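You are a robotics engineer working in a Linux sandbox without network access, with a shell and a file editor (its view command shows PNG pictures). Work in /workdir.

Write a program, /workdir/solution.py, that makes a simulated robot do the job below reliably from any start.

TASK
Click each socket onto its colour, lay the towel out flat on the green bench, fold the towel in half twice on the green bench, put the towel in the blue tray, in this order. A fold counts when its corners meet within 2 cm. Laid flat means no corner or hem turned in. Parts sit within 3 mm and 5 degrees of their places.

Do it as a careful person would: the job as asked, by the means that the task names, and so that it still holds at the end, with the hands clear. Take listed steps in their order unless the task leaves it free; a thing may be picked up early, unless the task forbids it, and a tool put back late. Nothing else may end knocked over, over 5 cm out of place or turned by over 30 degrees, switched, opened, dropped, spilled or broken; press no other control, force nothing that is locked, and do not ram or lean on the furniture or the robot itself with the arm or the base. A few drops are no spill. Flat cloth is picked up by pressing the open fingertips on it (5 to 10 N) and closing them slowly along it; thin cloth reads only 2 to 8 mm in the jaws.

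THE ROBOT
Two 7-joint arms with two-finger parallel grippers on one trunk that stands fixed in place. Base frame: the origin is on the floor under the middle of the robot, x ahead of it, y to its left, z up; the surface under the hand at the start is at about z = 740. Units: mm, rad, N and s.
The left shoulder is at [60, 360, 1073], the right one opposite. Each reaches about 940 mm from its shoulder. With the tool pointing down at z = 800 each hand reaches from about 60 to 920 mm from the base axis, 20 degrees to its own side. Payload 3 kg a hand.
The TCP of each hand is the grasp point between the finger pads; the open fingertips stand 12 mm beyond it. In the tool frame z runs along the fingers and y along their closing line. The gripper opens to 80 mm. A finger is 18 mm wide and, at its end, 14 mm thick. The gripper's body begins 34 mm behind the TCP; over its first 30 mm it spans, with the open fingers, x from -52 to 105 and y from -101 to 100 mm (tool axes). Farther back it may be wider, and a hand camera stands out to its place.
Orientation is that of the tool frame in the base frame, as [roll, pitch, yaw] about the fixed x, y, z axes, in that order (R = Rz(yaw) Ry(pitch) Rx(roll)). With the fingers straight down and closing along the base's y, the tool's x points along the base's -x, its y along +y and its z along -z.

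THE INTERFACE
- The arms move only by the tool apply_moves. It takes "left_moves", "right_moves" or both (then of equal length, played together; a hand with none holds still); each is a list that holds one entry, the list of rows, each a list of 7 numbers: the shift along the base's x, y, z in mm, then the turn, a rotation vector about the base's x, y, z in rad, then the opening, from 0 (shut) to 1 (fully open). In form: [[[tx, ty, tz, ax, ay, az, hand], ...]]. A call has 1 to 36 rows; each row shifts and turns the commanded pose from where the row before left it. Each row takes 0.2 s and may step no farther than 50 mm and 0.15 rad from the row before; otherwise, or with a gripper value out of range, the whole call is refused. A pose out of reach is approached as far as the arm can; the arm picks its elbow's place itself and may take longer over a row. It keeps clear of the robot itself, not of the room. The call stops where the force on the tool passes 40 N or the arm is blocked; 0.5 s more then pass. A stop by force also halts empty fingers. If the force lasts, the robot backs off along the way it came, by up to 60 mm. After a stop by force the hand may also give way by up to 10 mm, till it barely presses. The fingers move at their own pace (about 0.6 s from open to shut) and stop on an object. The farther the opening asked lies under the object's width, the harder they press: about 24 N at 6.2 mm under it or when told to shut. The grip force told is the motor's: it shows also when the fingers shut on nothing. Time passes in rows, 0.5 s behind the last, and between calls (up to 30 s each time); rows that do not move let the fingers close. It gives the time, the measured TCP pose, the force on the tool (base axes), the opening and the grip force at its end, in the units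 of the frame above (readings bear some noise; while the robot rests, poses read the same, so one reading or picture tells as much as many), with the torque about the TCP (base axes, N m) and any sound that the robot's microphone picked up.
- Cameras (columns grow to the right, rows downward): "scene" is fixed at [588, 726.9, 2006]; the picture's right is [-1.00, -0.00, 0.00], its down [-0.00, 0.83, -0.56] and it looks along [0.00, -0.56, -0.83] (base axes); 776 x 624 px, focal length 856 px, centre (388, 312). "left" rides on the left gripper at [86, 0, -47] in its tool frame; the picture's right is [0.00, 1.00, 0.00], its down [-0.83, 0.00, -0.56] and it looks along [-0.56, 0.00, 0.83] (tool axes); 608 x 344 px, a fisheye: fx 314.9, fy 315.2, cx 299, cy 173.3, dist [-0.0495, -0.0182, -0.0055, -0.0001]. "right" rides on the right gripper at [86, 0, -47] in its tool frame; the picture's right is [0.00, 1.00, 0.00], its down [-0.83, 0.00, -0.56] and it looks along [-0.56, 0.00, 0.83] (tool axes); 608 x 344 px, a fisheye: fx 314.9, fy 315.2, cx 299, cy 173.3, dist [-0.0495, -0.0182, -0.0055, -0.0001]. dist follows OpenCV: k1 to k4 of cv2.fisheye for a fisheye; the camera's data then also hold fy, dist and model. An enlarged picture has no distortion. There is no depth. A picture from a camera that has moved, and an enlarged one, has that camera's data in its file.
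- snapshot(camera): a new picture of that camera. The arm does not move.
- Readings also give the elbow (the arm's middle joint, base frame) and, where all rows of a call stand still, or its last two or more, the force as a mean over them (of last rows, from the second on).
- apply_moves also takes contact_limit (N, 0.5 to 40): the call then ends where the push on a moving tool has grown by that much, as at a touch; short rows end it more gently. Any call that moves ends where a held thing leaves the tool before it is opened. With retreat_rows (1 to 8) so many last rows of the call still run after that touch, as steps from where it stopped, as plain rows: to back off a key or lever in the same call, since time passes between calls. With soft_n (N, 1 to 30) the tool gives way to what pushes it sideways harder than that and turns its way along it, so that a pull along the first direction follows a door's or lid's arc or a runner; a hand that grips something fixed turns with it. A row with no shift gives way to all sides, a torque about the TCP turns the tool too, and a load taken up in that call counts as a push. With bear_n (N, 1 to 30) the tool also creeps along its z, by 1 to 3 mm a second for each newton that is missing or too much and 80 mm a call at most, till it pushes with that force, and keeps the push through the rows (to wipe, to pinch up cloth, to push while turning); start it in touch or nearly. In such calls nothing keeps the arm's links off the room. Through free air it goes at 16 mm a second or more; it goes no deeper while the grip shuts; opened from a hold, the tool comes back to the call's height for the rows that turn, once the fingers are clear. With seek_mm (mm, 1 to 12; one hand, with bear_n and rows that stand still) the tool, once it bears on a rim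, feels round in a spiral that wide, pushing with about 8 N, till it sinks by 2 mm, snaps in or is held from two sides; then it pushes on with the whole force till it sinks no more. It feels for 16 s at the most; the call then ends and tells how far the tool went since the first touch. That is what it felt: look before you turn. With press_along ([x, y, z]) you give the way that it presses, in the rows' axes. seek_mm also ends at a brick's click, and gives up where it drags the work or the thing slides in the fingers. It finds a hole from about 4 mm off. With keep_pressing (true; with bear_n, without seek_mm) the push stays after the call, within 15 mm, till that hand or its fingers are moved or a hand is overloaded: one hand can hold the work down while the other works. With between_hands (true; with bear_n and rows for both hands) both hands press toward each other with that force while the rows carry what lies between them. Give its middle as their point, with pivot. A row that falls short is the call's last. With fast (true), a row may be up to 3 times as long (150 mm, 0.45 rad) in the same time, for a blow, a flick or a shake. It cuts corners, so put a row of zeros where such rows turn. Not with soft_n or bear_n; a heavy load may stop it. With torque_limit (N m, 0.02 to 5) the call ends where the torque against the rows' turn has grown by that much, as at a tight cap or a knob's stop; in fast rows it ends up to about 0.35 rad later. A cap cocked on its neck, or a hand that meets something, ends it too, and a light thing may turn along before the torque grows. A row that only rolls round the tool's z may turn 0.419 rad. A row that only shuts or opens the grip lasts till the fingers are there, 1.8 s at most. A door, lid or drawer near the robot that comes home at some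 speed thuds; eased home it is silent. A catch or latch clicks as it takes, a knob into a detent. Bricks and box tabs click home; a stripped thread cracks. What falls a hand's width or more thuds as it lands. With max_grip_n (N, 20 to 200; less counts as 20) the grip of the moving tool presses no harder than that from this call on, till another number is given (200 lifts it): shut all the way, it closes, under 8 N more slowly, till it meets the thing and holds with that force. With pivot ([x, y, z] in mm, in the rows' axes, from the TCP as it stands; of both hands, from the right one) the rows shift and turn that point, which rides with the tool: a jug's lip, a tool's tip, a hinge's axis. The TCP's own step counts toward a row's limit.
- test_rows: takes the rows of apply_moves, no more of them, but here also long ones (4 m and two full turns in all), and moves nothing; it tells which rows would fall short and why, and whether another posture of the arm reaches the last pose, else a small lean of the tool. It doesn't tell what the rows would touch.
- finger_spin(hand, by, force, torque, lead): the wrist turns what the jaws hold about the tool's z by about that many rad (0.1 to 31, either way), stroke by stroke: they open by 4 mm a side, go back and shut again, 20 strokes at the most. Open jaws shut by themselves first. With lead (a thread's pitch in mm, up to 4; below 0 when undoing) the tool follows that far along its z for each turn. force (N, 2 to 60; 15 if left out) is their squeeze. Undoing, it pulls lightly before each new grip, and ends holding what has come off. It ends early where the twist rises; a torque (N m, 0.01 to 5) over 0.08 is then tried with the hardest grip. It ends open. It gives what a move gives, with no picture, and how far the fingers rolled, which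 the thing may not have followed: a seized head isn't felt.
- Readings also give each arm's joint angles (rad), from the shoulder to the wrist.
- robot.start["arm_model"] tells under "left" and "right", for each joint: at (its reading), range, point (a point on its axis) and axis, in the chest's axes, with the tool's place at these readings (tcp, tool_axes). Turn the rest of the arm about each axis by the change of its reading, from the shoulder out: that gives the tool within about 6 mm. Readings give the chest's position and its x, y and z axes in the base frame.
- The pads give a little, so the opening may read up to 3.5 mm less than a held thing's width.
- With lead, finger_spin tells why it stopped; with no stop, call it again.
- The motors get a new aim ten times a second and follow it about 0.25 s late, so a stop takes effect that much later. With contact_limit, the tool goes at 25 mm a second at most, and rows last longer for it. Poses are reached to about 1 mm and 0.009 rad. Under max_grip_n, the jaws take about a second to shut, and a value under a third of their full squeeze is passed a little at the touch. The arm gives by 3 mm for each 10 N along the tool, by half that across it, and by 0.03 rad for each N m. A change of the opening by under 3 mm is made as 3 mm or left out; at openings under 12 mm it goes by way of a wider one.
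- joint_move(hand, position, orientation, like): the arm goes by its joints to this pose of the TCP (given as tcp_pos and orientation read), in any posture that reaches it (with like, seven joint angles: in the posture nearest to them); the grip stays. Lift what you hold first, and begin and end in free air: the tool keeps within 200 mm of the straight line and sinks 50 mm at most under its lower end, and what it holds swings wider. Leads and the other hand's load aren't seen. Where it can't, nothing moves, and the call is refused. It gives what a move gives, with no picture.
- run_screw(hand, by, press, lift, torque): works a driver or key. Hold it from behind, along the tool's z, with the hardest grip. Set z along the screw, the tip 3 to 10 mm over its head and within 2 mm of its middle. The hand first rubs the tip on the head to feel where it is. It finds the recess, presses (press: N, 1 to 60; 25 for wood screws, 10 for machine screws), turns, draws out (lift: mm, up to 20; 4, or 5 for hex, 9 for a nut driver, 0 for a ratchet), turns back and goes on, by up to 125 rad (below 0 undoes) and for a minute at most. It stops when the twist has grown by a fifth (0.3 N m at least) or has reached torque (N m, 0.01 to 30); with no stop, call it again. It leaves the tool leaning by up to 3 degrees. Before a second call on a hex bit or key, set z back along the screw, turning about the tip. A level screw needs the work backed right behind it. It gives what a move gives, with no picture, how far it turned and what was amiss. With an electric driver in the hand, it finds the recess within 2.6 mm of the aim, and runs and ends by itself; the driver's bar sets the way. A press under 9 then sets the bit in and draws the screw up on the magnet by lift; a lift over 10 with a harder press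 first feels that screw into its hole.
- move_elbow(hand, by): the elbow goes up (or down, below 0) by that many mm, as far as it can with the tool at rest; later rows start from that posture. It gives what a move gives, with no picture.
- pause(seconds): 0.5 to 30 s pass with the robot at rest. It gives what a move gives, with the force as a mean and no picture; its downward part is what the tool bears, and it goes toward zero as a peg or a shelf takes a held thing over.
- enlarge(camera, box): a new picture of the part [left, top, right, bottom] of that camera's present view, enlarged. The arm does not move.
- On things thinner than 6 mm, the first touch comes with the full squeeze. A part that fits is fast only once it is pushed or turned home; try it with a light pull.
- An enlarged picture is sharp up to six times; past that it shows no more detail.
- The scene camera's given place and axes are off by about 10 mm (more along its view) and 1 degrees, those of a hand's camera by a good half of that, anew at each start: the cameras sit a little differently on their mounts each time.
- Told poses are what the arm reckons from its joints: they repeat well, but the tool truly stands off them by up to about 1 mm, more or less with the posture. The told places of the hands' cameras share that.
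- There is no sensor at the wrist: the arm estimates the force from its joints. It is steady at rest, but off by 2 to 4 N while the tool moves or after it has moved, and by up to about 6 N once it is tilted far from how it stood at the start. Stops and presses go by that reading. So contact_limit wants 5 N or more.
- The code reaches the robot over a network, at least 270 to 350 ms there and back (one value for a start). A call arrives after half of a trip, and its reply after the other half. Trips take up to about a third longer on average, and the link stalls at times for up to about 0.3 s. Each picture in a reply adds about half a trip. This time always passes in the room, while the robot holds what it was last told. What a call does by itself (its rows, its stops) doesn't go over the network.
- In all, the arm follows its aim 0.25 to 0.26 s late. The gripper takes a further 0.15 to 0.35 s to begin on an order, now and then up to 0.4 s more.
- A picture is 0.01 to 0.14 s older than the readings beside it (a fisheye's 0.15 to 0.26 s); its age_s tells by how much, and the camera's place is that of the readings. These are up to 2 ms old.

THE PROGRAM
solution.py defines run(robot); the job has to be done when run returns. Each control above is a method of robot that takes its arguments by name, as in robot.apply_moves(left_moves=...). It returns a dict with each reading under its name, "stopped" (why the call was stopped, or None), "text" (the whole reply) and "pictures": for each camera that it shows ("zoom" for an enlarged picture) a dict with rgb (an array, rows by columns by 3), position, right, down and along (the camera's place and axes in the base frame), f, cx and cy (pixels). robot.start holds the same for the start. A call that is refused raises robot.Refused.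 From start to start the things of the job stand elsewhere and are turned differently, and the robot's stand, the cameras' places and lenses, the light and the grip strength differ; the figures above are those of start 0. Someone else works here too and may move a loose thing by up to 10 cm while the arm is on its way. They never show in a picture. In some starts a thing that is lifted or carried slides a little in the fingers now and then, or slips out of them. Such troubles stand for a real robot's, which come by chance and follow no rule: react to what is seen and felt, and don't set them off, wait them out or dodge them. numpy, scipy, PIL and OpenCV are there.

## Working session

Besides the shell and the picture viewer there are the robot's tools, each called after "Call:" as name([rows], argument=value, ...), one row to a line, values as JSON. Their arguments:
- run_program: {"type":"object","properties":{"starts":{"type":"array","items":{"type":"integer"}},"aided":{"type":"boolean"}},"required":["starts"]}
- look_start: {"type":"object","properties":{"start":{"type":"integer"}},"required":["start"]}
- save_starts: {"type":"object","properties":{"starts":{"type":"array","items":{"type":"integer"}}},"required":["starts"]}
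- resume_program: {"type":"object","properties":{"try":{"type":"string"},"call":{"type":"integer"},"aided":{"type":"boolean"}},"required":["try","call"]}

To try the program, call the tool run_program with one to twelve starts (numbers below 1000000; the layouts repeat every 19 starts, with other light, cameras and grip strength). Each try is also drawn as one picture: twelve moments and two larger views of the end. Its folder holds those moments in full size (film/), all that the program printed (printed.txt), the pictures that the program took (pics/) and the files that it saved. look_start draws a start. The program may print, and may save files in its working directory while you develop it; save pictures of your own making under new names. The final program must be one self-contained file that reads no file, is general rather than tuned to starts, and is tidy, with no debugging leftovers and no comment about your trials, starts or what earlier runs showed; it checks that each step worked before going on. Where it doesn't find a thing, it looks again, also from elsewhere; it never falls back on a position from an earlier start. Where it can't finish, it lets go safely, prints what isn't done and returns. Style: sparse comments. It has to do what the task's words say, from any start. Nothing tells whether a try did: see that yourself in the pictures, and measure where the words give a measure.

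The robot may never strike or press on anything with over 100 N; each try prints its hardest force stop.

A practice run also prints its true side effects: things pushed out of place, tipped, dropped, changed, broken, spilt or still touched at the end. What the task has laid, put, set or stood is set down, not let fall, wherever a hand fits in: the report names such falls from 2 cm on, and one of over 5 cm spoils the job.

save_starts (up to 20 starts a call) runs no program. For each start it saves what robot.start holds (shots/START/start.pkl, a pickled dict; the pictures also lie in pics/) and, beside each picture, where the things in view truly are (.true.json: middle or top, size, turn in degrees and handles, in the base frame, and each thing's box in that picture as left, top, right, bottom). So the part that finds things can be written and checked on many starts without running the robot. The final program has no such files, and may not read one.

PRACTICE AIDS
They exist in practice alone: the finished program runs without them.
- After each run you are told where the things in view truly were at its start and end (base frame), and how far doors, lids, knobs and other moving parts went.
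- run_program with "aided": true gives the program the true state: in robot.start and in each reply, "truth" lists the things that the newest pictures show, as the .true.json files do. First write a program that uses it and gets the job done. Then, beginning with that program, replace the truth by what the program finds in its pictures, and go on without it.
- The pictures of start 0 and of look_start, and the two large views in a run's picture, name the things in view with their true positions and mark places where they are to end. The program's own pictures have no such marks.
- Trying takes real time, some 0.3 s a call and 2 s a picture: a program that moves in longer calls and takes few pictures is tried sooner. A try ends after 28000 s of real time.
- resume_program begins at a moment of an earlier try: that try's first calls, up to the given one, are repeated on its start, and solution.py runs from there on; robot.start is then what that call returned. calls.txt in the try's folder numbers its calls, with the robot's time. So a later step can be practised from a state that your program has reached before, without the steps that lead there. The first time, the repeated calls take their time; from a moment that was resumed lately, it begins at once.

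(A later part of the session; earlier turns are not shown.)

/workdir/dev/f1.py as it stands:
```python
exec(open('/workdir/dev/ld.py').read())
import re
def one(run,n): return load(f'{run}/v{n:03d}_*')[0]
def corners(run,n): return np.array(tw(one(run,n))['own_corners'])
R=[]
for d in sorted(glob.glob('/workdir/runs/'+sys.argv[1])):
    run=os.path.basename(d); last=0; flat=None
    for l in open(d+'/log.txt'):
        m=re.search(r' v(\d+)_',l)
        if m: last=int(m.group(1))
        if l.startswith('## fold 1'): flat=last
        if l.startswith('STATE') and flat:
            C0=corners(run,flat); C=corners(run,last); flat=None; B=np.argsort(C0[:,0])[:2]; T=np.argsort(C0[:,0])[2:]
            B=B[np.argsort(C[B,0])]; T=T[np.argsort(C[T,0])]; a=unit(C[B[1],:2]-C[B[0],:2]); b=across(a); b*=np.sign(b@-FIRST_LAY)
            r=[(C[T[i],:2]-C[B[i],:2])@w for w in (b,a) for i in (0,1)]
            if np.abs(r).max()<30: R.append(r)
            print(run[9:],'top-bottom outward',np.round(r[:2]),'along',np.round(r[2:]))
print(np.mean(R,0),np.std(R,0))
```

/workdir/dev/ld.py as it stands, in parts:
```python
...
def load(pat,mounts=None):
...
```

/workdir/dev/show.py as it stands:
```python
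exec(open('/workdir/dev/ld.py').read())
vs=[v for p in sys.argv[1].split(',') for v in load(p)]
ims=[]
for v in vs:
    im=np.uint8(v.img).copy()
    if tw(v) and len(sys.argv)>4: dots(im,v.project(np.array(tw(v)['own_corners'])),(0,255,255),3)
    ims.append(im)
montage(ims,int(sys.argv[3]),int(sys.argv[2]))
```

View /workdir/dev/v.png

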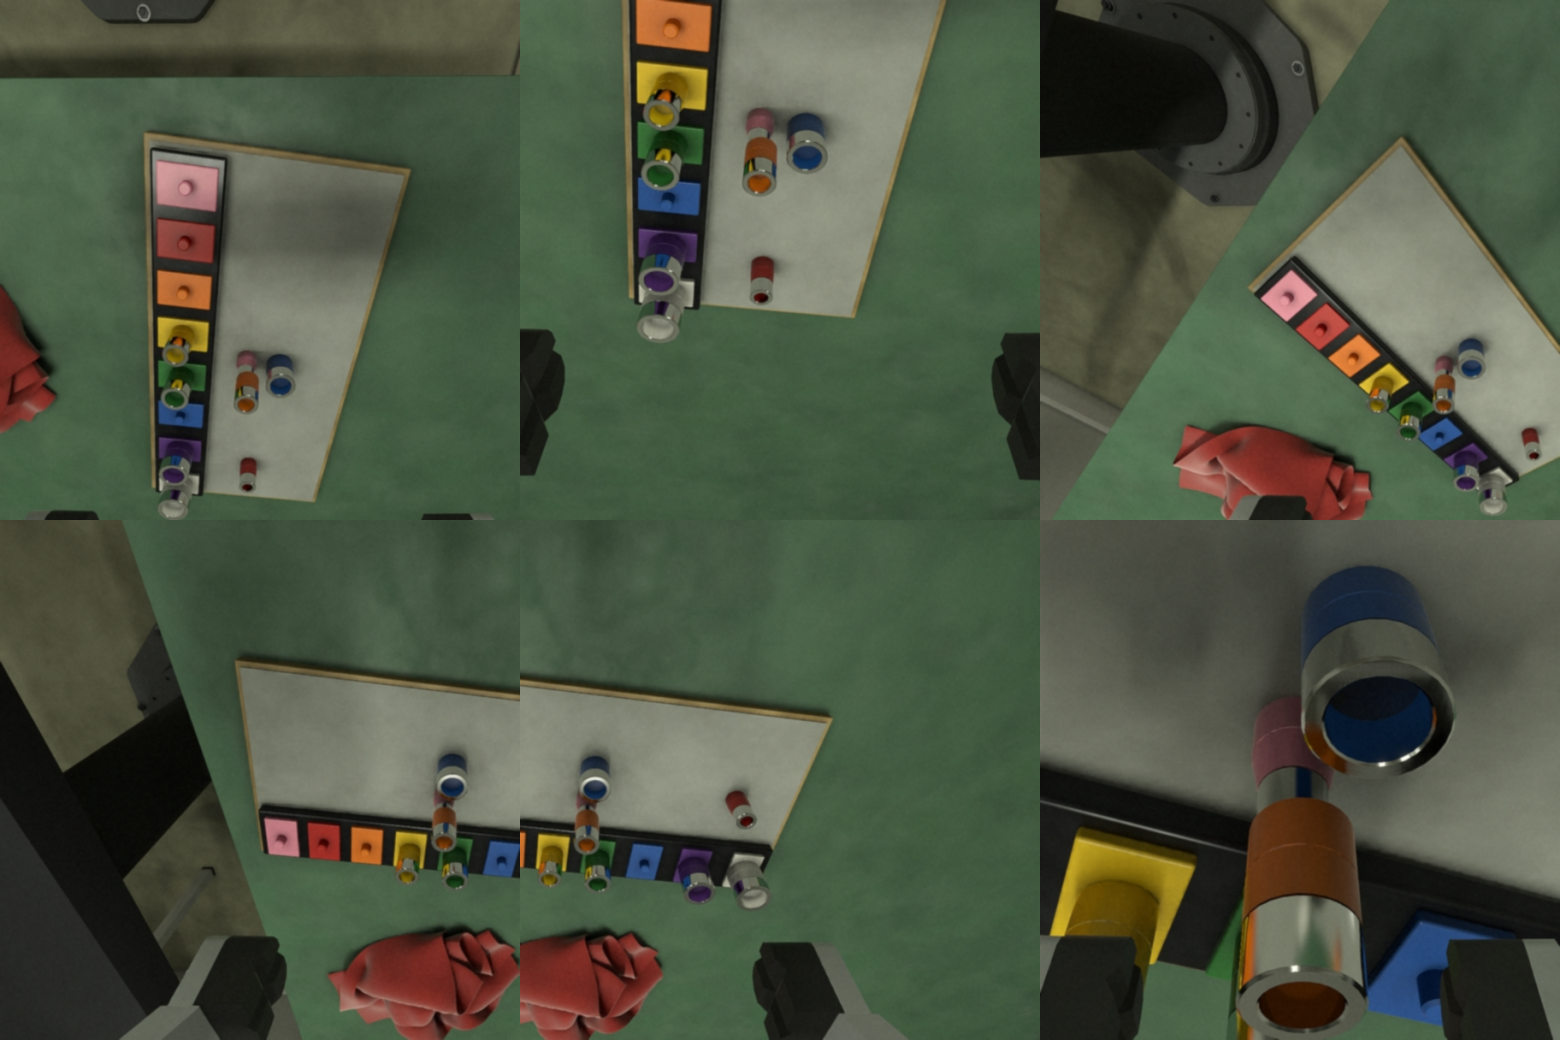

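```bash
cd /workdir; for s in 488 494; do echo == $s; cat runs/099_start$s/printed.txt | tail; grep -h '^found\|^TROUBLE\|^##\|^close\|^stands\|^set down\|^board\|^rail' runs/099_start$s/log.txt | cut -c1-140 | head -75; done
```

```text
== 488
Not done: the sockets (sockets not clicked on: green) and the towel.
board [566.0,327.0] 1.50 0.49
rail [566.9,267.4,765.9] [0.0,0.1,57.3] 2740 [-0.2,4.7,15.2,0.6,-0.1,-0.0] [3.2,-2.1,-10.1,0.6,-0.9,-0.2] 0.65
board [564.1,324.3] 3.00 0.62
found pink [473.5,329.6,752.0] [0.0,0.0,1.0] 0.74 False
found red [581.3,315.6,752.0] [0.0,0.0,1.0] 0.57 False
found orange [732.8,362.9,752.0] [0.0,0.0,1.0] 0.73 False
found yellow [666.0,351.4,752.0] [0.0,0.0,1.0] 0.74 False
found green [595.5,428.1,750.3] [-0.3,0.95,0.0] 0.46 False
found blue [547.5,407.6,752.0] [0.0,0.0,1.0] 0.65 False
found purple [672.8,405.4,752.0] [0.0,0.0,1.0] 0.74 False
found white [489.8,439.2,754.8] [-0.19,0.98,0.0] 0.54 False
## purple [672.8,405.4,774.0] [0.0,-0.0,0.0,-0.29] left True
close [0.0,0.0,0.0] [0.0,0.0,1.0] 0.55
## blue [547.5,407.6,774.0] [0.0,-0.0,0.0,-0.29] left True
close [0.25,0.25,0.0] [0.0,0.0,1.0] 0.50
## yellow [666.0,351.4,774.0] [0.0,-0.0,0.0,-0.29] left True
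close [-0.25,-0.25,0.0] [0.0,0.0,1.0] 0.53
## orange [732.8,362.9,774.0] [0.0,-0.0,0.0,-0.29] left True
close [-0.25,0.0,0.0] [0.0,0.0,1.0] 0.61
## red [581.3,315.6,774.0] [0.0,-0.0,0.0,-1.34] left True
close [0.0,0.75,0.0] [0.0,0.0,1.0] 0.49
## pink [473.5,329.6,774.0] [0.0,-0.0,0.0,-0.29] left True
close [0.5,0.0,0.0] [0.0,0.0,1.0] 0.46
## white [486.0,458.8,757.0] [-0.59,-0.11,0.0,-1.38] left True
close [-1.25,3.5,0.0] [-0.38,0.92,0.0] 0.02
TROUBLE the socket is not where it was
board [564.8,324.9] 3.00 0.62
found green [595.3,428.0,750.3] [-0.29,0.96,0.0] 0.46 False
found white [400.6,447.0,754.8] [0.91,0.41,0.0] 0.53 False
## green [589.5,447.1,757.0] [-0.57,-0.17,0.0,-1.28] left True
close [1.0,-2.5,0.0] [-0.29,0.96,0.0] 0.20
TROUBLE the socket is not where it was
board [564.9,324.8] 3.00 0.62
found green [595.4,427.9,750.3] [-0.29,0.96,0.0] 0.36 False
found white [400.9,446.6,754.8] [0.91,0.41,0.0] 0.56 False
## white [419.2,454.8,757.0] [-0.25,0.55,0.0,-2.72] left True
close [0.0,0.75,0.0] [0.91,0.41,0.0] 0.38
set down [0.03,-0.02,1.19]
stands [524.9,365.1,752.0] [0.0,0.0,1.0] 0.53
## white [524.9,365.1,774.0] [0.0,-0.0,0.0,-0.29] left True
close [0.0,0.0,0.0] [0.0,0.0,1.0] 0.49
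## green [589.6,447.0,757.0] [-0.57,-0.17,0.0,-1.28] left True
close [0.75,-2.0,0.0] [-0.29,0.96,0.0] 0.20
TROUBLE the socket is not where it was
board [565.1,325.0] 3.00 0.61
found green [595.4,428.1,750.3] [-0.29,0.96,0.0] 0.26 False
## green [589.6,447.3,757.0] [-0.57,-0.17,0.0,-1.28] left True
close [1.0,-1.75,0.0] [-0.29,0.96,0.0] 0.21
TROUBLE the socket is not where it was
board [565.0,325.0] 3.00 0.60
found green [595.2,428.0,750.3] [-0.29,0.96,0.0] 0.26 False
## green [589.4,447.1,757.0] [-0.57,-0.17,0.0,-1.28] left True
close [2.2,-5.0,0.0] [-0.29,0.96,0.0] 0.19
TROUBLE the socket is not where it was
board [564.9,324.9] 3.00 0.61
found green [595.3,428.0,750.3] [-0.3,0.95,0.0] 0.26 False
## green [589.3,447.1,757.0] [-0.57,-0.18,0.0,-1.27] left True
close [1.8,-4.0,0.0] [-0.27,0.96,0.0] 0.18
TROUBLE the socket is not where it was
board [565.0,324.9] 3.00 0.61
found green [595.3,427.8,750.3] [-0.29,0.96,0.0] 0.24 False
## green [589.5,447.0,757.0] [-0.57,-0.17,0.0,-1.28] left True
close [1.25,-2.75,0.0] [-0.29,0.96,0.0] 0.20
TROUBLE the socket is not where it was
board [565.0,325.0] 3.00 0.60
found green [595.1,428.1,750.3] [-0.29,0.96,0.0] 0.26 False
## green [589.4,447.3,757.0] [-0.57,-0.17,0.0,-1.28] left True
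close [1.25,-3.0,0.0] [-0.29,0.96,0.0] 0.19
TROUBLE the socket is not where it was
board [565.1,325.2] 3.00 0.60
found green [595.4,428.2,750.3] [-0.29,0.96,0.0] 0.24 False
## green [589.6,447.4,757.0] [-0.57,-0.17,0.0,-1.28] left True
close [0.75,-2.25,0.0] [-0.29,0.96,0.0] 0.21
TROUBLE the socket is not where it was
board [565.0,324.8] 3.00 0.60
== 494
Not done: the sockets (sockets not clicked on: white) and the towel.
board [461.0,177.0] 0.00 0.58
rail [511.1,110.0,766.0] [0.0,-0.4,57.3] 3113 [2.2,2.6,5.1,-0.1,-0.6,0.1] [3.9,6.5,0.4,0.2,-0.3,-0.0] 0.71
board [466.0,176.2] 0.00 0.60
found pink [441.9,174.4,752.0] [0.0,0.0,1.0] 0.76 False
found red [523.4,249.9,752.0] [0.0,0.0,1.0] 0.60 False
found orange [348.9,233.2,752.0] [0.0,0.0,1.0] 0.44 False
found yellow [554.2,169.2,752.0] [0.0,0.0,1.0] 0.69 False
found green [617.7,246.9,752.0] [0.0,0.0,1.0] 0.65 False
found blue [310.2,221.4,752.0] [0.0,0.0,1.0] 0.49 False
found purple [372.9,177.9,752.0] [0.0,0.0,1.0] 0.39 False
found white [300.1,280.5,754.8] [-0.07,1.0,0.0] 0.57 False
## pink [441.9,174.4,774.0] [0.0,-0.0,0.0,-0.29] left True
close [0.5,-0.25,0.0] [0.0,0.0,1.0] 0.46
## red [523.4,249.9,774.0] [0.0,-0.0,0.0,-0.29] left True
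close [0.0,0.25,0.0] [0.0,0.0,1.0] 0.51
## orange [348.9,233.2,774.0] [0.0,-0.0,0.0,-0.29] left True
close [0.75,0.0,0.0] [0.0,0.0,1.0] 0.52
## yellow [554.2,169.2,774.0] [0.0,-0.0,0.0,-0.74] left True
close [0.25,-0.25,0.0] [0.0,0.0,1.0] 0.54
## green [617.7,246.9,774.0] [0.0,-0.0,0.0,-0.29] left True
close [0.0,-0.25,0.0] [0.0,0.0,1.0] 0.50
## blue [310.2,221.4,774.0] [0.0,-0.0,0.0,-0.29] left True
close [0.75,0.25,0.0] [0.0,0.0,1.0] 0.51
## purple [372.9,177.9,774.0] [0.0,-0.0,0.0,-0.29] left True
close [0.75,0.25,0.0] [0.0,0.0,1.0] 0.50
## white [298.2,307.4,757.0] [-0.87,-0.06,0.0,1.64] left True
close [0.25,0.0,0.0] [-0.07,1.0,0.0] 0.52
TROUBLE a hand did not get through: stopped in row 17 (left hand): the held thing left the tool; the commanded pose is now the measured one
board [467.0,176.1] 0.00 0.66
found white [405.9,192.6,766.8] [-0.63,-0.77,0.0] 0.56 False
## white [395.7,180.2,768.8] [0.0,-0.0,0.0,-2.26] left False
close [-0.25,0.0,0.0] [-0.6,-0.8,0.0] 0.32
TROUBLE a hand did not get through: stopped in row 11 (left hand): the held thing left the tool; the commanded pose is now the measured one
board [467.1,176.3] 0.00 0.66
found white [484.2,188.6,752.0] [0.0,0.0,1.0] 0.43 False
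## white [484.2,188.6,774.0] [0.0,-0.0,0.0,-0.29] left True
close [0.75,-1.25,0.0] [0.0,0.0,1.0] 0.15
TROUBLE the socket is not where it was
board [467.0,176.3] 0.00 0.65
found white [484.1,188.5,752.0] [0.0,0.0,1.0] 0.35 False
## white [484.1,188.5,774.0] [0.0,-0.0,0.0,-0.29] left True
close [1.0,-1.0,0.0] [0.0,0.0,1.0] 0.16
TROUBLE the socket is not where it was
board [466.8,176.4] 0.00 0.65
found white [483.7,188.5,752.0] [0.0,0.0,1.0] 0.23 False
## white [483.7,188.5,774.0] [0.0,-0.0,0.0,-0.29] left True
close [1.0,-1.5,0.0] [0.0,0.0,1.0] 0.14
TROUBLE the socket is not where it was
board [467.0,176.3] 0.00 0.65
found white [484.1,188.6,752.0] [0.0,0.0,1.0] 0.24 False
## white [484.1,188.6,774.0] [0.0,-0.0,0.0,-0.29] left True
close [1.0,-1.0,0.0] [0.0,0.0,1.0] 0.16
TROUBLE the socket is not where it was
board [467.2,176.4] 0.00 0.65
found white [484.2,188.6,752.0] [0.0,0.0,1.0] 0.24 False
## white [484.2,188.6,774.0] [0.0,-0.0,0.0,-0.29] left True
close [0.75,-0.75,0.0] [0.0,0.0,1.0] 0.15
TROUBLE the socket is not where it was
board [466.9,176.3] 0.00 0.66
found white [484.2,188.4,752.0] [0.0,0.0,1.0] 0.24 False
## white [484.2,188.4,774.0] [0.0,-0.0,0.0,-0.29] left True
close [0.5,-1.5,0.0] [0.0,0.0,1.0] 0.11
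TROUBLE the socket is not where it was
board [467.1,176.3] 0.00 0.66
found white [484.2,188.5,752.0] [0.0,0.0,1.0] 0.22 False
## white [484.2,188.5,774.0] [0.0,-0.0,0.0,-0.29] left True
close [0.75,-1.25,0.0] [0.0,0.0,1.0] 0.12
TROUBLE the socket is not where it was
board [467.1,176.4] 0.00 0.65
found white [484.1,188.5,752.0] [0.0,0.0,1.0] 0.24 False
## white [484.1,188.5,774.0] [0.0,-0.0,0.0,-0.29] left True
close [1.0,-1.0,0.0] [0.0,0.0,1.0] 0.16
TROUBLE the socket is not where it was
board [467.0,176.3] 0.00 0.66
found white [484.1,188.6,752.0] [0.0,0.0,1.0] 0.25 False
```

```bash
cd /workdir; ls runs/099_start488/*handle* runs/099_start494/*handle* | sed 's/.*start//' | tr '\n' ' '; cat dev/ld.py
```

```text
488/v023_handle.pkl 488/v027_handle.pkl 488/v031_handle.pkl 488/v035_handle.pkl 488/v039_handle.pkl 488/v043_handle.pkl 488/v047_handle.pkl 488/v054_handle.pkl 488/v061_handle.pkl 488/v064_handle.pkl 488/v068_handle.pkl 488/v075_handle.pkl 488/v082_handle.pkl 488/v089_handle.pkl 488/v096_handle.pkl 488/v103_handle.pkl 488/v110_handle.pkl 488/v117_handle.pkl 488/v124_handle.pkl 488/v131_handle.pkl 488/v138_handle.pkl 488/v145_handle.pkl 488/v152_handle.pkl 494/v023_handle.pkl 494/v027_handle.pkl 494/v031_handle.pkl 494/v035_handle.pkl 494/v039_handle.pkl 494/v043_handle.pkl 494/v047_handle.pkl 494/v051_handle.pkl 494/v058_handle.pkl 494/v065_handle.pkl 494/v072_handle.pkl 494/v079_handle.pkl 494/v086_handle.pkl 494/v093_handle.pkl 494/v100_handle.pkl 494/v107_handle.pkl 494/v114_handle.pkl 494/v121_handle.pkl 494/v128_handle.pkl 494/v135_handle.pkl 494/v142_handle.pkl import pickle,glob,os,sys,time
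for f in sorted(glob.glob('/workdir/src/[0-9]*.py')): exec(compile(open(f).read(),f,'exec'))
def note(*a): print(*a)
np.set_printoptions(precision=2,suppress=True,linewidth=170)
def load(pat,mounts=None):
    out=[]
    for f in sorted(glob.glob('/workdir/runs/'+pat+'.pkl')):
        d=pickle.load(open(f,'rb'))
        if isinstance(d,dict):
            pic=d['pic']; pic['rgb']=cv2.imdecode(pic['rgb'],1); v=View(pic,d['camera'],mounts[d['camera']] if mounts else d['mount']); v.truth=d['truth']; v.now=d['now']
            v.free=np.unpackbits(d['free'])[:v.free.size].reshape(v.free.shape).astype(np.float32)
        else:
            pic,tr=d[:2]; cam='right' if ('R' in os.path.basename(f)) else 'left'
            v=View(pic,cam,mounts[cam] if mounts else np.zeros(6)); v.truth=tr
        v.name=f; out.append(v)
    return out
def montage(ims,cols,size,out='/workdir/dev/v.png'):
    ims=[cv2.resize(np.uint8(np.clip(i,0,255)),None,fx=size/max(i.shape[:2]),fy=size/max(i.shape[:2]),interpolation=cv2.INTER_AREA) for i in ims]
    H=max(i.shape[0] for i in ims); W=max(i.shape[1] for i in ims)
    M=np.zeros((-(-len(ims)//cols)*H,cols*W,3),np.uint8)
    for k,im in enumerate(ims): M[k//cols*H:k//cols*H+im.shape[0],k%cols*W:k%cols*W+im.shape[1]]=im if im.ndim==3 else im[...,None]
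    cv2.imwrite(out,M[:,:,::-1])
def dots(im,uv,col=(0,255,255),r=1):
    for p in np.clip(np.reshape(uv,(-1,2)),-999,9999): cv2.circle(im,(int(p[0]*16),int(p[1]*16)),int(r*16),col,-1,cv2.LINE_AA,4)
    return im
def surveys(run):
    vs=[v for v in load(run+'/v*_listcomp')+load(run+'/v*_views_round')]
    vs.sort(key=lambda v:v.name); out=[]; i=0
    num=lambda v:int(os.path.basename(v.name)[1:4])
    while i+3<len(vs):
        if [v.camera for v in vs[i:i+4]]==['left','right']*2 and num(vs[i+3])-num(vs[i])==3 and min(v.now[v.camera+'_tcp_pos'][2] for v in vs[i:i+4])>1000: out.append(vs[i:i+4]); i+=4
        else: i+=1
    return out
def tw(v):
    t=[t for t in (v.truth or []) if t['name']=='towel']; return t[0] if t else None
def mid_of(vs):
    return np.mean([(v.p+v.axes[:,2]*(BENCH-v.p[2])/v.axes[2,2])[:2] for v in vs],0)
def towel_of(vs):
    T=Towel(vs,mid_of(vs)); T.views=vs; return T
def draw(T,k=0,r=260,marks=True,centre=None,text=None):
    im=np.uint8(T.maps[k][0]).copy(); g=T.grid
    if marks:
        dots(im,g.pixel(T.outline[::6]),(255,255,255),0.7)
        for t in T.tips(): dots(im,g.pixel(t.xy),(255,255,0),2.5)
        if tw(T.views[-1]):
            for n,c in enumerate(tw(T.views[-1])['own_corners']):
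                u=g.pixel(np.array(c)); cv2.circle(im,(int(u[0]),int(u[1])),7,(0,255,255),1)
    u=np.clip(g.pixel((T.outline.min(0)+T.outline.max(0))/2 if centre is None else centre).astype(int),r,800-r)
    im=im[u[1]-r:u[1]+r,u[0]-r:u[0]+r][::-1,::-1].copy()
    if text: cv2.putText(im,text,(4,22),0,0.75,(255,255,255),2,cv2.LINE_AA)
    return im
```

```bash
cd /workdir; python3 dev/show.py '099_start488/v054*,099_start488/v068*,099_start488/v050*,099_start494/v065*,099_start494/v072*,099_start494/v060*' 520 3; grep -A12 '^## white' runs/099_start494/log.txt | head -40 | cut -c1-200;  python3 -c "
import pickle,glob
for r,n in (('488','v054'),('494','v065')):
    d=pickle.load(open(glob.glob('runs/099_start'+r+'/'+n+'*')[0],'rb'))
    print(n)
    for t in d['truth']:
        if 'socket' in t['name'] and t['centre'][2]<780: print('  ',{k:v for k,v in t.items() if k not in ('box',)})
"
```

```text
## white [298.2,307.4,757.0] [-0.87,-0.06,0.0,1.64] left True
  #176 t=270 21  (l [294.8,341.1,786.3] (-1 1 2) 59.90 0)  
  #177 v051_handle left
close [0.25,0.0,0.0] [-0.07,1.0,0.0] 0.52
  #178 t=272 1  (l [296.8,328.7,774.3] (-1 2 1) 44.00 0)  
  #179 t=274 6 {'contact_limit': 9} (l [299.2,308.0,757.3] (-1 2 1) 40.00 0)  
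  #180 t=276 3  (l [299.1,308.1,757.4] (-1 2 1) 28.90 22)  
  #181 t=277 4  (l [298.8,307.7,846.9] (0 1 -2) 28.90 22)  
  #182 test every row is in reach
  #183 t=282 23  (l [441.4,244.9,863.4] (-1 1 0) 0.00 17) stopped in row 17 (left hand): the held thing left the tool; the commanded pose is now the measured one 
TROUBLE a hand did not get through: stopped in row 17 (left hand): the held thing left the tool; the commanded pose is now the measured one
  #184 t=283 1  (l [441.6,244.9,863.3] (-2 1 0) 10.00 0)  
  #185 t=284 3  (l [430.0,264.9,889.7] (-1 0 0) 10.00 0)  
--
## white [395.7,180.2,768.8] [0.0,-0.0,0.0,-2.26] left False
  #198 t=306 8  (l [395.8,180.9,814.2] (0 0 1) 59.90 0)  
  #199 v058_handle left
close [-0.25,0.0,0.0] [-0.6,-0.8,0.0] 0.32
  #200 t=308 1  (l [395.3,179.8,797.0] (1 0 1) 44.00 0)  
  #201 t=310 6 {'contact_limit': 9} (l [396.5,180.3,768.6] (-2 1 2) 40.00 0)  
  #202 t=312 3  (l [396.4,180.3,768.6] (-1 1 2) 28.90 22)  
  #203 t=313 4  (l [395.7,180.3,847.2] (0 -1 -2) 28.90 22)  
  #204 test every row is in reach
  #205 t=316 12  (l [493.6,229.7,863.7] (-1 -1 1) 0.00 17) stopped in row 11 (left hand): the held thing left the tool; the commanded pose is now the measured one thud
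TROUBLE a hand did not get through: stopped in row 11 (left hand): the held thing left the tool; the commanded pose is now the measured one
  #206 t=318 1  (l [493.6,229.4,864.3] (0 0 1) 10.00 0)  
  #207 t=319 3  (l [493.3,229.8,898.8] (-1 -1 -1) 10.00 0)  
--
## white [484.2,188.6,774.0] [0.0,-0.0,0.0,-0.29] left True
  #219 t=339 12  (l [484.9,187.9,818.2] (-1 0 1) 59.60 0)  
  #220 v065_handle left
close [0.75,-1.25,0.0] [0.0,0.0,1.0] 0.15
TROUBLE the socket is not where it was
  #221 t=341 1  (l [484.9,188.2,818.4] (-1 0 1) 69.60 0)  
  #222 t=342 3  (l [484.7,188.2,853.8] (1 -1 -1) 69.60 0)  
  #223 t=344 1  (l [485.2,188.1,868.1] (-1 0 0) 69.60 0)  
  #224 t=345 1  (l [485.0,187.9,868.3] (-1 0 0) 79.50 0)  
  #225 t=347 6  (l [383.8,184.2,999.6] (0 0 0) 79.50 0)  
  #226 v066_views_of left
  #227 v067_views_of left
v054
   {'name': 'socket rail', 'centre': [567.0, 266.0, 763.0], 'size': [50.0, 326.0, 23.0], 'yaw': -88.0, 'tilt': 0, 'foot_top_z': [752.0, 775.0]}
   {'name': 'banded socket', 'centre': [591.0, 442.0, 750.0], 'size': [22.0, 22.0, 32.0], 'yaw': -162.0, 'tilt': 90, 'foot_top_z': [737.0, 764.0]}
   {'name': 'banded socket', 'centre': [416.0, 453.0, 754.0], 'size': [30.0, 30.0, 32.0], 'yaw': -66.0, 'tilt': 90, 'foot_top_z': [736.0, 773.0]}
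   {'name': 'socket board', 'centre': [565.0, 324.0, 746.0], 'size': [180.0, 340.0, 12.0], 'yaw': -88.0, 'tilt': 0, 'foot_top_z': [740.0, 752.0]}
v065
   {'name': 'socket rail', 'centre': [512.0, 109.0, 763.0], 'size': [50.0, 326.0, 23.0], 'yaw': 93.0, 'tilt': 0, 'foot_top_z': [752.0, 775.0]}
   {'name': 'banded socket', 'centre': [484.0, 187.0, 768.0], 'size': [30.0, 30.0, 32.0], 'yaw': 156.0, 'tilt': 180, 'foot_top_z': [752.0, 784.0]}
   {'name': 'socket board', 'centre': [468.0, 174.0, 746.0], 'size': [180.0, 340.0, 12.0], 'yaw': -90.0, 'tilt': 0, 'foot_top_z': [740.0, 752.0]}
```

View /workdir/dev/v.png

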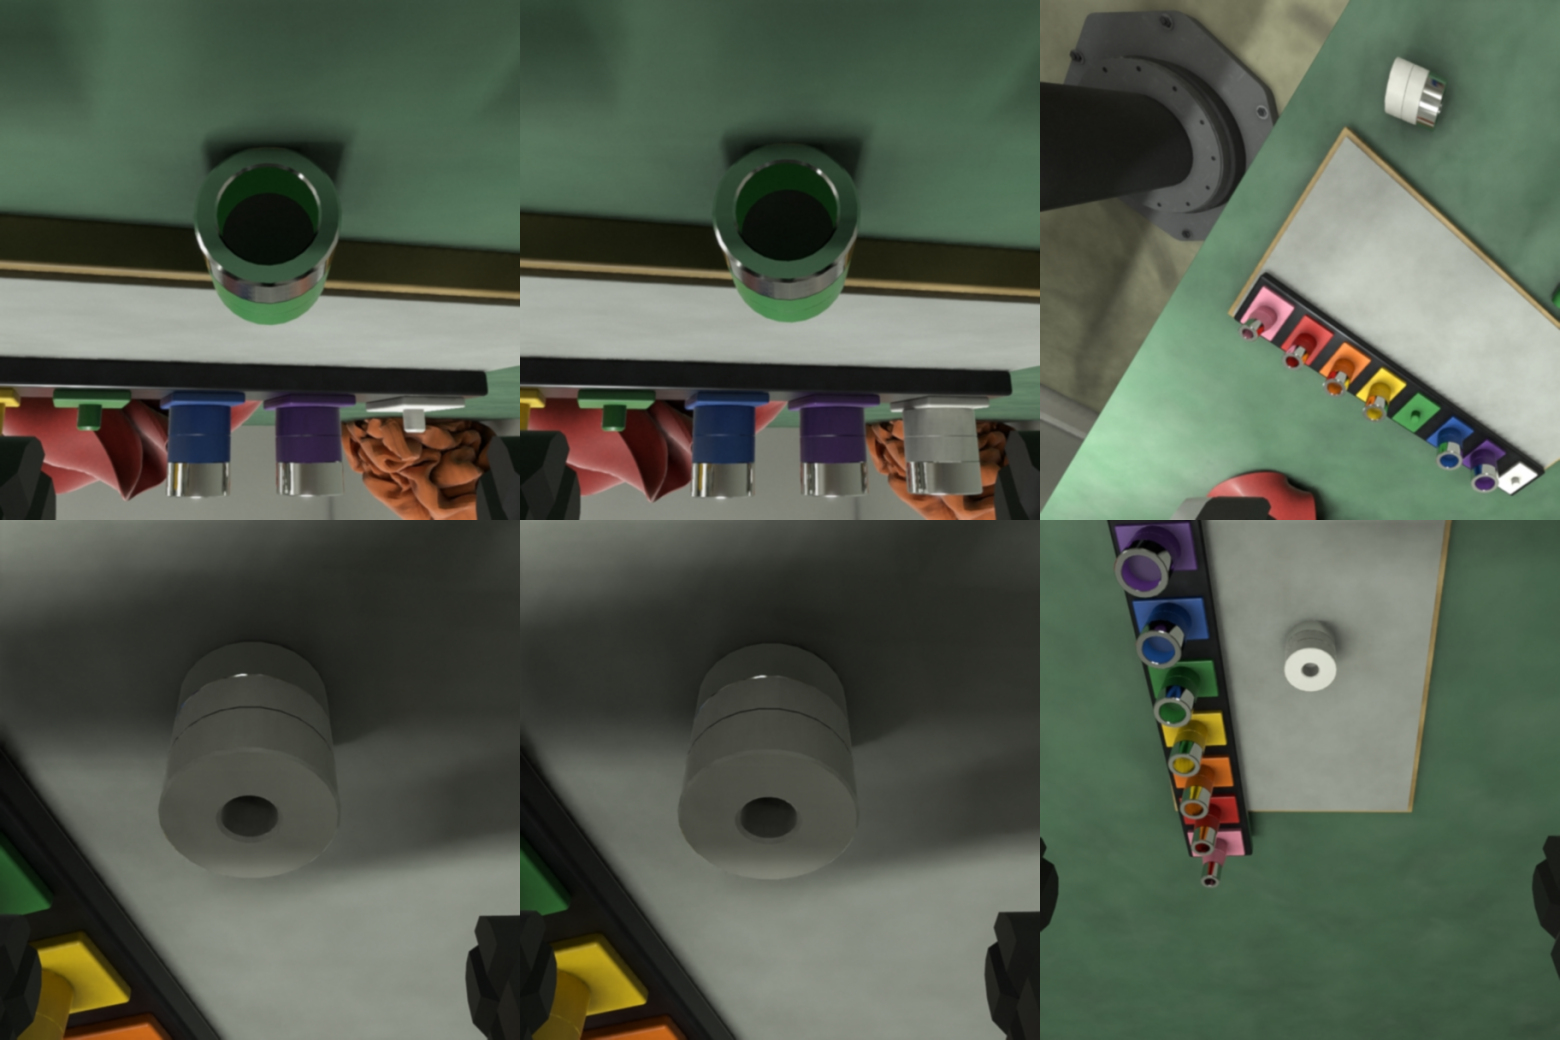

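```bash
cd /workdir; python3 dev/br.py '099_*' | cut -c1-900; python3 dev/pk.py '099_*' all; python3 dev/f1.py '099_*'; grep -H '^trail\|^lag\|^spine\|^IN TRAY\|^SOCKETS' runs/099_*/log.txt | sed 's/runs.099_start//;s/.log.txt//' | cut -c1-170
```

```text
start477 !<a hand did not get through: stop> !<the socket is not where it was> !<a hand did not get through: stop> !<a hand did not get through: stop> SOCKETS done 467.70 [.29] S [.58] S [.88] S [.01] N [.02] F1@716 [.51] F2 p4.1 a5.1 [.25] !<the second fold is not neat> [.26] o [.24] o [.31] S [.42] o [.44] S [.66] S [.00] F1@1132 [.51] F2 p3.7 a5.4 [.25] TOW HARD CAP
start481 !<the socket is not where it was> SOCKETS done 370.60 [.25] S [.60] S [.00] str362 [.02] F1@551 [.52] F2 p4.0 a4.8 [.25] TOW s6.9 TRAY END@696
start482 !<the socket is not where it was> !<a hand did not get through: stop> !<the socket is not where it was> !<the fingers met something> !<the socket is not where it was> !<the socket is not where it was> !<the fingers met something> !<the socket is not where it was> !<the fingers met something> !<the socket is not where it was> !<the fingers met something> HARD CAP
start483 !<the socket is not where it was> SOCKETS done 374.50 [.24] S [.68] S [.01] F1@544 [.51] F2 p3.7 a5.3 [.25] TOW s7.9 TRAY END@677
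start485 !<the socket is not on its stud> !<the socket is not where it was> SOCKETS done 462.40 [.44] S [.82] S [.00] sweep12 [.01] F1@666 [.50] F2 p4.2 a4.9 [.24] TOW s11.2 TRAY END@819
start486 !<the socket is not where it was> SOCKETS done 397.30 [.30] S [.43] S [.02] F1@547 [.52] F2 p6.5 a7.0 [.25] TOW s10.0 TRAY END@699
start488 !<the socket is not where it was> !<the socket is not where it was> !<the socket is not where it was> !<the socket is not where it was> !<the socket is not where it was> !<the socket is not where it was> !<the socket is not where it was> !<the socket is not where it was> !<the socket is not where it was> !<the socket is not where it was> !<the socket is not where it was> !<the socket is not where it was> !<the socket is not where it was> !<the socket is not where it was> !<the socket is not where it was> !<a socket will not go on> !<a socket will not go on> !<a socket will not go on> !<a socket will not go on> !<a socket will not go on>
start489 !<the socket is not where it was> SOCKETS done 326.70 [.29] S [.56] S [.84] S [.01] N [.92] N [.00] F1@648 [.50] F2 p3.9 a5.2 [.24] TOW s7.8 TRAY END@789
start490 SOCKETS done 289.60 [.23] S [.63] S [.52] S [.73] S [.89] sweep12 [.86] N [.01] F1@629 [.51] F2 p3.8 a4.8 [.25] TOW s7.0 TRAY END@757
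start492 !<the socket is not where it was> SOCKETS done 402.00 [.23] S [.62] S [.00] str361 [.01] F1@581 [.51] F2 p4.2 a5.1 [.25] TOW s7.2 TRAY END@719
start494 !<a hand did not get through: stop> !<a hand did not get through: stop> !<the socket is not where it was> !<the socket is not where it was> !<the socket is not where it was> !<the socket is not where it was> !<the socket is not where it was> !<the socket is not where it was> !<the socket is not where it was> !<the socket is not where it was> !<the socket is not where it was> !<the socket is not where it was> !<the socket is not where it was> !<the socket is not where it was> !<a socket will not go on> !<a socket will not go on> !<a socket will not go on> !<a socket will not go on> !<a socket will not go on> !<a socket will not go on>
start497 SOCKETS done 424.40 [.19] o [.29] S [.86] S [.99] sweep20 [.02] F1@641 [.51] F2 p2.2 p5.0 a3.2 a4.7 [.26] !<the second fold is not neat> [.26] o [.37] S [.96] S [.01] F1@1004 [.51] F2 p4.0 a4.7 !<a hand did not get through with > [.25] o [.34] S [.58] S HARD CAP
477 130 (4.10) u [ -4   7  12 -14] v [ 7 -7 -8  8] z [6 3 1 1] max 30 pairs 30 [188 181 187 196] [15  8  6  6]
477 170 (3.70) u [ 2  5  1 -7] v [-3 -5  1  7] z [8 1 1 1] max 16 pairs 14 [196 184 185 181] [8 4 4 3]
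481 104 (4.00) u [  3   7   5 -14] v [ 2 -5 -3  6] z [11  2  1  1] max 23 pairs 21 [187 178 184 187] [8 7 4 3]
      tray u [-2  5  7 -9] v [-1 -4 -4  8] z [16  8  6  5] max 19 pairs 19 [188 175 183 189] [10 10  9  7]
483 100 (3.70) u [  4   5   2 -11] v [ 3 -1 -4  3] z [7 5 3 1] max 17 pairs 16 [190 185 184 183] [3 4 5 4]
      tray u [-2  0  1  1] v [-1 -4 -5 10] z [14 12  7  5] max 15 pairs 15 [186 160 181 190] [ 5 12  1  6]
485 120 (4.20) u [  6   5   3 -14] v [-3 -4  1  5] z [4 3 2 1] max 21 pairs 21 [193 180 180 180] [6 3 1 0]
      tray u [-1  3  1 -3] v [-4 -4  2  6] z [9 7 6 5] max 11 pairs 10 [193 171 182 192] [7 6 2 9]
486 103 (6.50) u [ 2  4  3 -9] v [ 0 -3 -1  4] z [8 3 1 1] max 14 pairs 13 [193 184 188 184] [6 5 4 4]
      tray u [-1  1  2 -1] v [-1 -2  0  3] z [12  8  6  5] max 8 pairs 8 [192 169 184 193] [5 9 1 8]
489 109 (3.90) u [  5   6   1 -12] v [ 0 -4 -1  6] z [3 2 3 1] max 20 pairs 17 [192 178 182 179] [6 4 2 1]
      tray u [-1  2  1 -1] v [-1 -3  0  5] z [9 7 7 5] max 8 pairs 7 [195 163 178 190] [7 7 1 6]
490 107 (3.80) u [  5   6   3 -14] v [ 3 -3 -3  4] z [5 4 2 1] max 20 pairs 19 [190 181 184 180] [2 6 2 3]
      tray u [-1  1  0  0] v [ 1 -1 -2  2] z [10  8  7  5] max 5 pairs 5 [192 169 176 186] [4 5 2 5]
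492 108 (4.20) u [-4  6  5 -7] v [ 0 -1 -3  4] z [8 3 1 1] max 13 pairs 13 [191 184 186 182] [5 5 4 4]
      tray u [-7 -1  2  5] v [-1 -1 -2  4] z [11  9  7  5] max 14 pairs 14 [186 172 175 162] [ 3 13  1  0]
497 109 (2.20) (5.00) u [-17   1  37 -21] v [ 18  12 -30   1] z [2 1 1 1] max 68 pairs 64 [211 179 185 211] [44 13 15 18]
497 137 (4.00) u [  3   4   3 -10] v [-1 -3 -1  5] z [7 4 2 1] max 16 pairs 15 [192 182 185 180] [6 2 4 3]
477 top-bottom outward [ 1. -1.] along [-3. -3.]
477 top-bottom outward [3. 4.] along [ 1. -3.]
481 top-bottom outward [3. 3.] along [ 1. -3.]
483 top-bottom outward [1. 2.] along [ 0. -3.]
485 top-bottom outward [1. 4.] along [ 1. -4.]
486 top-bottom outward [4. 2.] along [-2. -3.]
489 top-bottom outward [3. 5.] along [ 0. -3.]
490 top-bottom outward [3. 6.] along [-2. -7.]
492 top-bottom outward [1. 4.] along [ 3. -5.]
497 top-bottom outward [ 3. 10.] along [-3. -2.]
497 top-bottom outward [ 0. -0.] along [-1. -4.]
[ 2.05  3.41 -0.56 -3.53] [1.14 2.78 1.86 1.32]
477:SOCKETS done 467.70
481:SOCKETS done 370.60
481:spine 6.90
481:trail 125.28 true [112, 117, 115, 97] z [11, 2, 1, 1]
481:lag -5.26 true [143, 144, 146, 132] z [16, 8, 6, 5]
481:IN TRAY 0.24 open 0.26 z [6, 8, 16, 5] d [2, 11, 15, 19, 13, 18] [188.1,174.9,182.4,189.7] [10.7,10.1,8.9,7.5] [0.92,1.31,1.08,1.31] -11.00
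483:SOCKETS done 374.50
483:spine 7.90
483:trail 136.58 true [119, 119, 117, 103] z [7, 6, 3, 1]
483:lag 9.49 true [161, 160, 159, 159] z [36, 32, 29, 28]
483:IN TRAY 0.23 open 0.25 z [7, 12, 14, 5] d [5, 4, 14, 15, 8, 15] [185.9,160.5,181.7,190.4] [5.1,11.9,1.8,5.9] [1.6,1.35,2.49,1.12] -11.59
485:SOCKETS done 462.40
485:spine 11.20
485:trail 123.56 true [113, 113, 111, 94] z [4, 3, 2, 1]
485:lag -4.48 true [125, 126, 123, 120] z [9, 7, 6, 5]
485:IN TRAY 0.25 open 0.26 z [9, 7, 6, 5] d [4, 6, 5, 10, 7, 11] [193.1,171.4,181.4,191.5] [6.5,6.3,1.7,8.7] [0.4,7.9,2.6,3.6] -12.36
486:SOCKETS done 397.30
486:spine 10.00
486:trail 137.57 true [121, 124, 111, 122] z [7, 3, 1, 1]
486:lag 0.77 true [158, 159, 160, 158] z [13, 8, 6, 5]
486:IN TRAY 0.25 open 0.26 z [8, 12, 5, 6] d [4, 8, 4, 3, 6, 6] [192.5,168.2,183.4,193.4] [5.1,9.8,0.7,7.6] [0.46,1.94,2.44,0.85] -19.00
489:SOCKETS done 326.70
489:spine 7.80
489:trail 125.25 true [116, 110, 117, 99] z [4, 3, 2, 1]
489:lag -2.22 true [138, 138, 137, 136] z [9, 8, 7, 5]
489:IN TRAY 0.24 open 0.25 z [9, 7, 7, 5] d [4, 3, 5, 7, 3, 8] [194.7,163.6,178.3,190.6] [7.3,6.9,0.8,5.8] [0.4,9.0,2.6,1.4] -15.00
490:SOCKETS done 289.60
490:spine 7.00
490:trail 121.20 true [112, 113, 111, 95] z [5, 4, 2, 1]
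490:lag -3.47 true [124, 123, 121, 122] z [10, 8, 7, 5]
490:IN TRAY 0.24 open 0.25 z [10, 8, 7, 5] d [3, 1, 3, 5, 4, 4] [191.8,169.7,176.4,185.6] [3.6,4.6,3.2,4.2] [0.4,7.3,1.8,1.9] -16.02
492:SOCKETS done 402.00
492:spine 7.20
492:trail 137.49 true [105, 114, 101, 114] z [6, 3, 1, 1]
492:lag 1.05 true [160, 157, 153, 158] z [21, 20, 20, 19]
492:IN TRAY 0.22 open 0.24 z [9, 11, 5, 7] d [6, 14, 7, 3, 8, 9] [186.4,172.6,175.3,162.1] [3.1,12.5,1.7,0.6] [0.92,3.18,2.75,2.68] -18.21
497:SOCKETS done 424.40
```

```bash
cd /workdir; cat src/70_cloth.py src/75_tray.py
```

```text
# ---------------------------------------------------------------- seeing the towel

CLOTH = BENCH + 1.5
TOWEL = 372.0


def cloth_evidence(rgb):
    """Positive on the red towel, negative on the green bench and the blue tray."""
    r, g, b = np.moveaxis(rgb, -1, 0)
    red = np.clip((r - np.maximum(g, b)) / (r + g + 12) / 0.08, -1, 1)
    return np.where(red > 0, red * ramp((g - b) / (np.abs(r - b) + 6), 0.45, 0.3), red)


def largest_part(mask):
    outlines = cv2.findContours(np.uint8(mask), cv2.RETR_EXTERNAL, cv2.CHAIN_APPROX_NONE)[0]
    return max(outlines, key=cv2.contourArea)[:, 0] if outlines else np.zeros((1, 2), np.int32)


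def even_outline(points):
    """A closed outline, anticlockwise and smoothed, with a point to each mm."""
    points = gaussian_filter1d(points, 1.5, axis=0, mode="wrap")
    if cv2.contourArea(np.float32(points), True) < 0:
        points = points[::-1]
    points = np.r_[points, points[:1]]
    run = np.r_[0, np.cumsum(np.linalg.norm(np.diff(points, axis=0), axis=1))]
    return np.column_stack([np.interp(np.arange(0, run[-1] + 1e-9), run, points[:, k]) for k in (0, 1)])


class Tip:
    """A place where the towel sticks out; crisp is the chance that it is one of the towel's own corners."""

    def __init__(self, outline, k, crisp):
        self.outline, self.xy, self.crisp = np.roll(outline, -k, 0), outline[k], crisp

    def beside(self, run):
        """The outline's point so far anticlockwise from the tip, and the way out of the towel there."""
        return self.outline[run], -across(unit(self.outline[run + 14] - self.outline[run - 14]))


class Towel:
    """The towel's footprint: what all views agree that it covers."""

    def __init__(self, views, middle, left_out=(), z=CLOTH, reach=400):
        self.grid = grid = Grid(middle - reach, middle + reach, 1.0)
        self.maps = [view.flatten(grid, z) for view in views]
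        self.evidence = np.array([np.where(free > 0.9, cloth_evidence(rgb), 0) for rgb, free in self.maps])
        covered = (self.evidence > 0.5).any(0) & ~(self.evidence < 0).any(0)
        for outline in left_out:
            covered &= ~grid.paint(outline)
        self.outline = even_outline(grid.place(largest_part(cv2.morphologyEx(np.uint8(covered), cv2.MORPH_OPEN, disc(1)))))
        self.mask = grid.paint(self.outline)
        self.share = self.mask.sum() / TOWEL ** 2
        self.middle = grid.xy[self.mask].mean(0)
        if self.share > 0.05:
            self.fit_sides()
            self.measure_lift()

    def measure_lift(self):
        """How far the views differ: along the outline, little at a flat hem; at the corners, as a rough height in mm."""
        disputed = self.grid.xy[(self.evidence > 0.3).any(0) & (self.evidence < -0.3).any(0)]
        self.curls = (np.linalg.norm(self.corners[:, None] - disputed, axis=2) < 35).sum(1) / 40
        along = unit(np.roll(self.outline, -4, 0) - np.roll(self.outline, 4, 0))
        beyond = self.outline[:, None] - across(along.T).T[:, None] * np.arange(0.5, 14)[:, None]
        column, row = np.moveaxis(np.clip(np.round(self.grid.pixel(beyond)).astype(int), 0, len(self.mask) - 1), -1, 0)
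        self.lift = np.sort((self.evidence[:, row, column] > 0).sum(2), axis=0)[-2]

    def fit_sides(self):
        """Fits four straight sides; side k runs anticlockwise from corner k to the next."""
        middle, size, degrees = cv2.minAreaRect(np.float32(self.outline))
        rough = Rectangle(middle, np.radians(degrees), np.array(size) / 2).outline()
        ways = unit(np.roll(rough, -1, 0) - rough)
        self.nearest = np.array([(self.outline - c) @ across(w) for c, w in zip(rough, ways)]).argmin(0)
        lines = []
        for k in range(4):
            points = self.outline[self.nearest == k]
            points = points if len(points) > 20 else np.linspace(rough[k], rough[(k + 1) % 4], 9)
            vx, vy, x, y = cv2.fitLine(np.float32(points), cv2.DIST_L1, 0, 0.01, 0.01).ravel()
            along = np.array([vx, vy]) * np.sign(ways[k] @ [vx, vy])
            lines.append((-across(along), np.array([x, y])) if along @ ways[k] > 0.9 else (-across(ways[k]), rough[k]))
        self.normals = np.array([normal for normal, _ in lines], float)
        offsets = np.array([normal @ point for normal, point in lines])
        self.corners = np.array([np.linalg.solve(self.normals[[k - 1, k]], offsets[[k - 1, k]]) for k in range(4)])
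        self.lengths = np.linalg.norm(np.roll(self.corners, -1, 0) - self.corners, axis=1)
        self.gaps = np.linalg.norm(self.corners[:, None] - self.outline, axis=2).min(1)
        astray = np.abs(self.outline @ self.normals.T - offsets).min(1)
        astray *= (np.linalg.norm(self.outline[:, None] - self.corners, axis=2) > np.clip(1.6 * self.gaps + 10, 45, 110)).all(1)
        self.astray = np.array([astray[self.nearest == k].max(initial=0) for k in range(4)])

    def facing(self, direction):
        """The side that looks most nearly this way."""
        return int((self.normals @ direction).argmax())

    def on_side(self, k):
        """The outline's point at the middle of a side."""
        k %= 4
        aim = (self.corners[k] + self.corners[(k + 1) % 4]) / 2
        near = self.outline[np.argsort(np.linalg.norm(self.outline - aim, axis=1))[:25]]
        return aim + self.normals[k] * np.median((near - aim) @ self.normals[k])

    def is_oblong(self, k, length, breadth, slack, gap):
        """Whether it is a clean rectangle whose side k has this length."""
        return (np.abs(np.roll(self.lengths, -k) - [length, breadth] * 2).max() < slack
                and max(self.gaps.max(), self.astray.max()) < gap)

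    def corner_tip(self, k):
        return Tip(self.outline, int(np.linalg.norm(self.outline - self.corners[k % 4], axis=1).argmin()), 1.0)

    def tips(self):
        def angles(reach):
            ahead, behind = (np.roll(self.outline, n, 0) - self.outline for n in (-reach, reach))
            return (np.arctan2(behind[:, 1], behind[:, 0]) - np.arctan2(ahead[:, 1], ahead[:, 0])) % (2 * np.pi)

        close, angle, wide = angles(8), angles(22), angles(45)
        found = []
        for k in np.flatnonzero((angle == minimum_filter1d(angle, 41, mode="wrap")) & (angle < 2.6)):
            lift = max(self.lift.take(k + side * np.arange(6, 41), mode="wrap").mean() for side in (-1, 1))
            odds = 3.8 - 2.8 * max(close[k] - 1.9, 0) - 1.1 * abs(wide[k] - 1.6) - 1.6 * np.log1p(lift)
            found.append(Tip(self.outline, k, 1 / (1 + np.exp(-odds))))
        return found

    def still_at(self, view, xy):
        """Whether a new picture shows the outline round a place as it was."""
        rgb, free = view.flatten(self.grid, CLOTH)
        seen = (free > 0.9) & (np.linalg.norm(self.grid.xy - xy, axis=2) < 50)
        evidence = cloth_evidence(rgb[seen])
        return np.where(self.mask[seen], evidence < -0.3, evidence > 0.3).sum() < 0.13 * seen.sum() + 50


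# ---------------------------------------------------------------- the tray

TRAY = np.array([130.0, 130.0])
RIM = BENCH + 30


class Tray:
    """The tray, which the right hand slides aside for the towel's sake and later back."""

    def __init__(self, arms):
        self.arms = arms
        self.place = None
        self.moved, self.turned = np.zeros(2), 0.0

    def overlook(self, xy, yaw=0.9, pitch=0.4, radius=520):
        arms = self.arms
        p, axes = arms.viewpoint("right", at(xy, BENCH), yaw, pitch, 430)
        arms.move({"right": [(at(arms.tcp("right"), max(arms.tcp("right")[2], BENCH + 150)),), (p, axes, 80)]})
        return arms.look("right", at(xy, BENCH), radius)

    def find(self, xy):
        for shift in ((0, 0), (0, -200), (200, 0), (0, 300)):
            spot = np.array(xy) + shift
            for _ in range(3):
                view = self.overlook(spot)
                grid = Grid(spot - 420, spot + 420, 3.0)
                rgb, free = view.flatten(grid, RIM)
                place, score = grid.find_rectangle((likeness(rgb, 5) - bench_likeness(rgb)) * free, TRAY,
                                                   np.radians(np.arange(-45, 45, 1.0)))
                note("tray", place.middle, place.angle * 57.3, score)
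                if score < 0.22:
                    break
                if norm(place.middle - spot) < 90 and score > 0.35:
                    self.place = place
                    return view
                spot = place.middle
        raise Trouble("the tray was not found")

    def has_strayed(self, views, grid):
        """Whether the pictures show much of the tray's blue away from its place."""
        maps = [view.flatten(grid, BENCH + 5) for view in views]
        blue = sum(likeness(rgb, 5) * free for rgb, free in maps) / (sum(free for _, free in maps) + 0.3)
        return ((blue > 0.6) & (self.place.outside(grid.xy) > 20)).sum() * grid.cell ** 2 > 3000

    def slide(self, shift, turn):
        """Slides it, then looks how far it went; tries again if that is not near enough."""
        arms = self.arms
        goal = self.moved + shift, self.turned + turn
        for _ in range(4):
            shift, turn, before = goal[0] - self.moved, goal[1] - self.turned, self.place
            if norm(shift) < 15 and abs(turn) < 0.12:
                return
            try:
                held = self.pull(shift, turn)
            except Trouble as trouble:
                note("TROUBLE", trouble)
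                held = False
            arms.grip(["right"], [26])
            arms.rise("right", RIM + 100)
            self.find(before.middle + held * shift)
            arms.straighten("right")
            if held:
                self.moved = self.moved + self.place.middle - before.middle
                self.turned += turn + wrap(4 * (self.place.angle - before.angle - turn)) / 4
        raise Trouble("the tray could not be slid into place")

    def pull(self, shift, turn):
        """Takes the tray by a wall and pulls it along; tells whether the wall was in the fingers."""
        arms, place = self.arms, self.place
        paths = []
        for normal, side in product(np.r_[place.axes.T, -place.axes.T], (1, -1)):
            arm, yaw = at(normal * (TRAY[0] - 2), 0), heading(normal) + side * np.pi / 2
            paths.append([(at(place.middle + t * shift, RIM - 6) + rot(t * t * turn * UP) @ arm, tool(yaw + t * t * turn))
                          for t in np.linspace(0, 1, 6)])
        path = min(paths, key=lambda path: max(abs(skeleton("right", *pose)[1] - 500) / 50
                                               + wrist_angle("right", pose[0], lean_and_yaw("right", *pose)[3])[1] for pose in path))
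        p, axes = path[0]
        arms.go("right", (p + 120 * UP, axes, 26), (p + 30 * UP,))
        if arms.move({"right": (p,)}, step=5, contact_limit=9):
            return False
        arms.grip(["right"], [0] * 3)
        note("wall", arms.width("right"))
        if arms.width("right") < 0.8:
            return False
        arms.move({"right": [(p + UP, axes) for p, axes in path[1:]]}, step=15)
        return True
```

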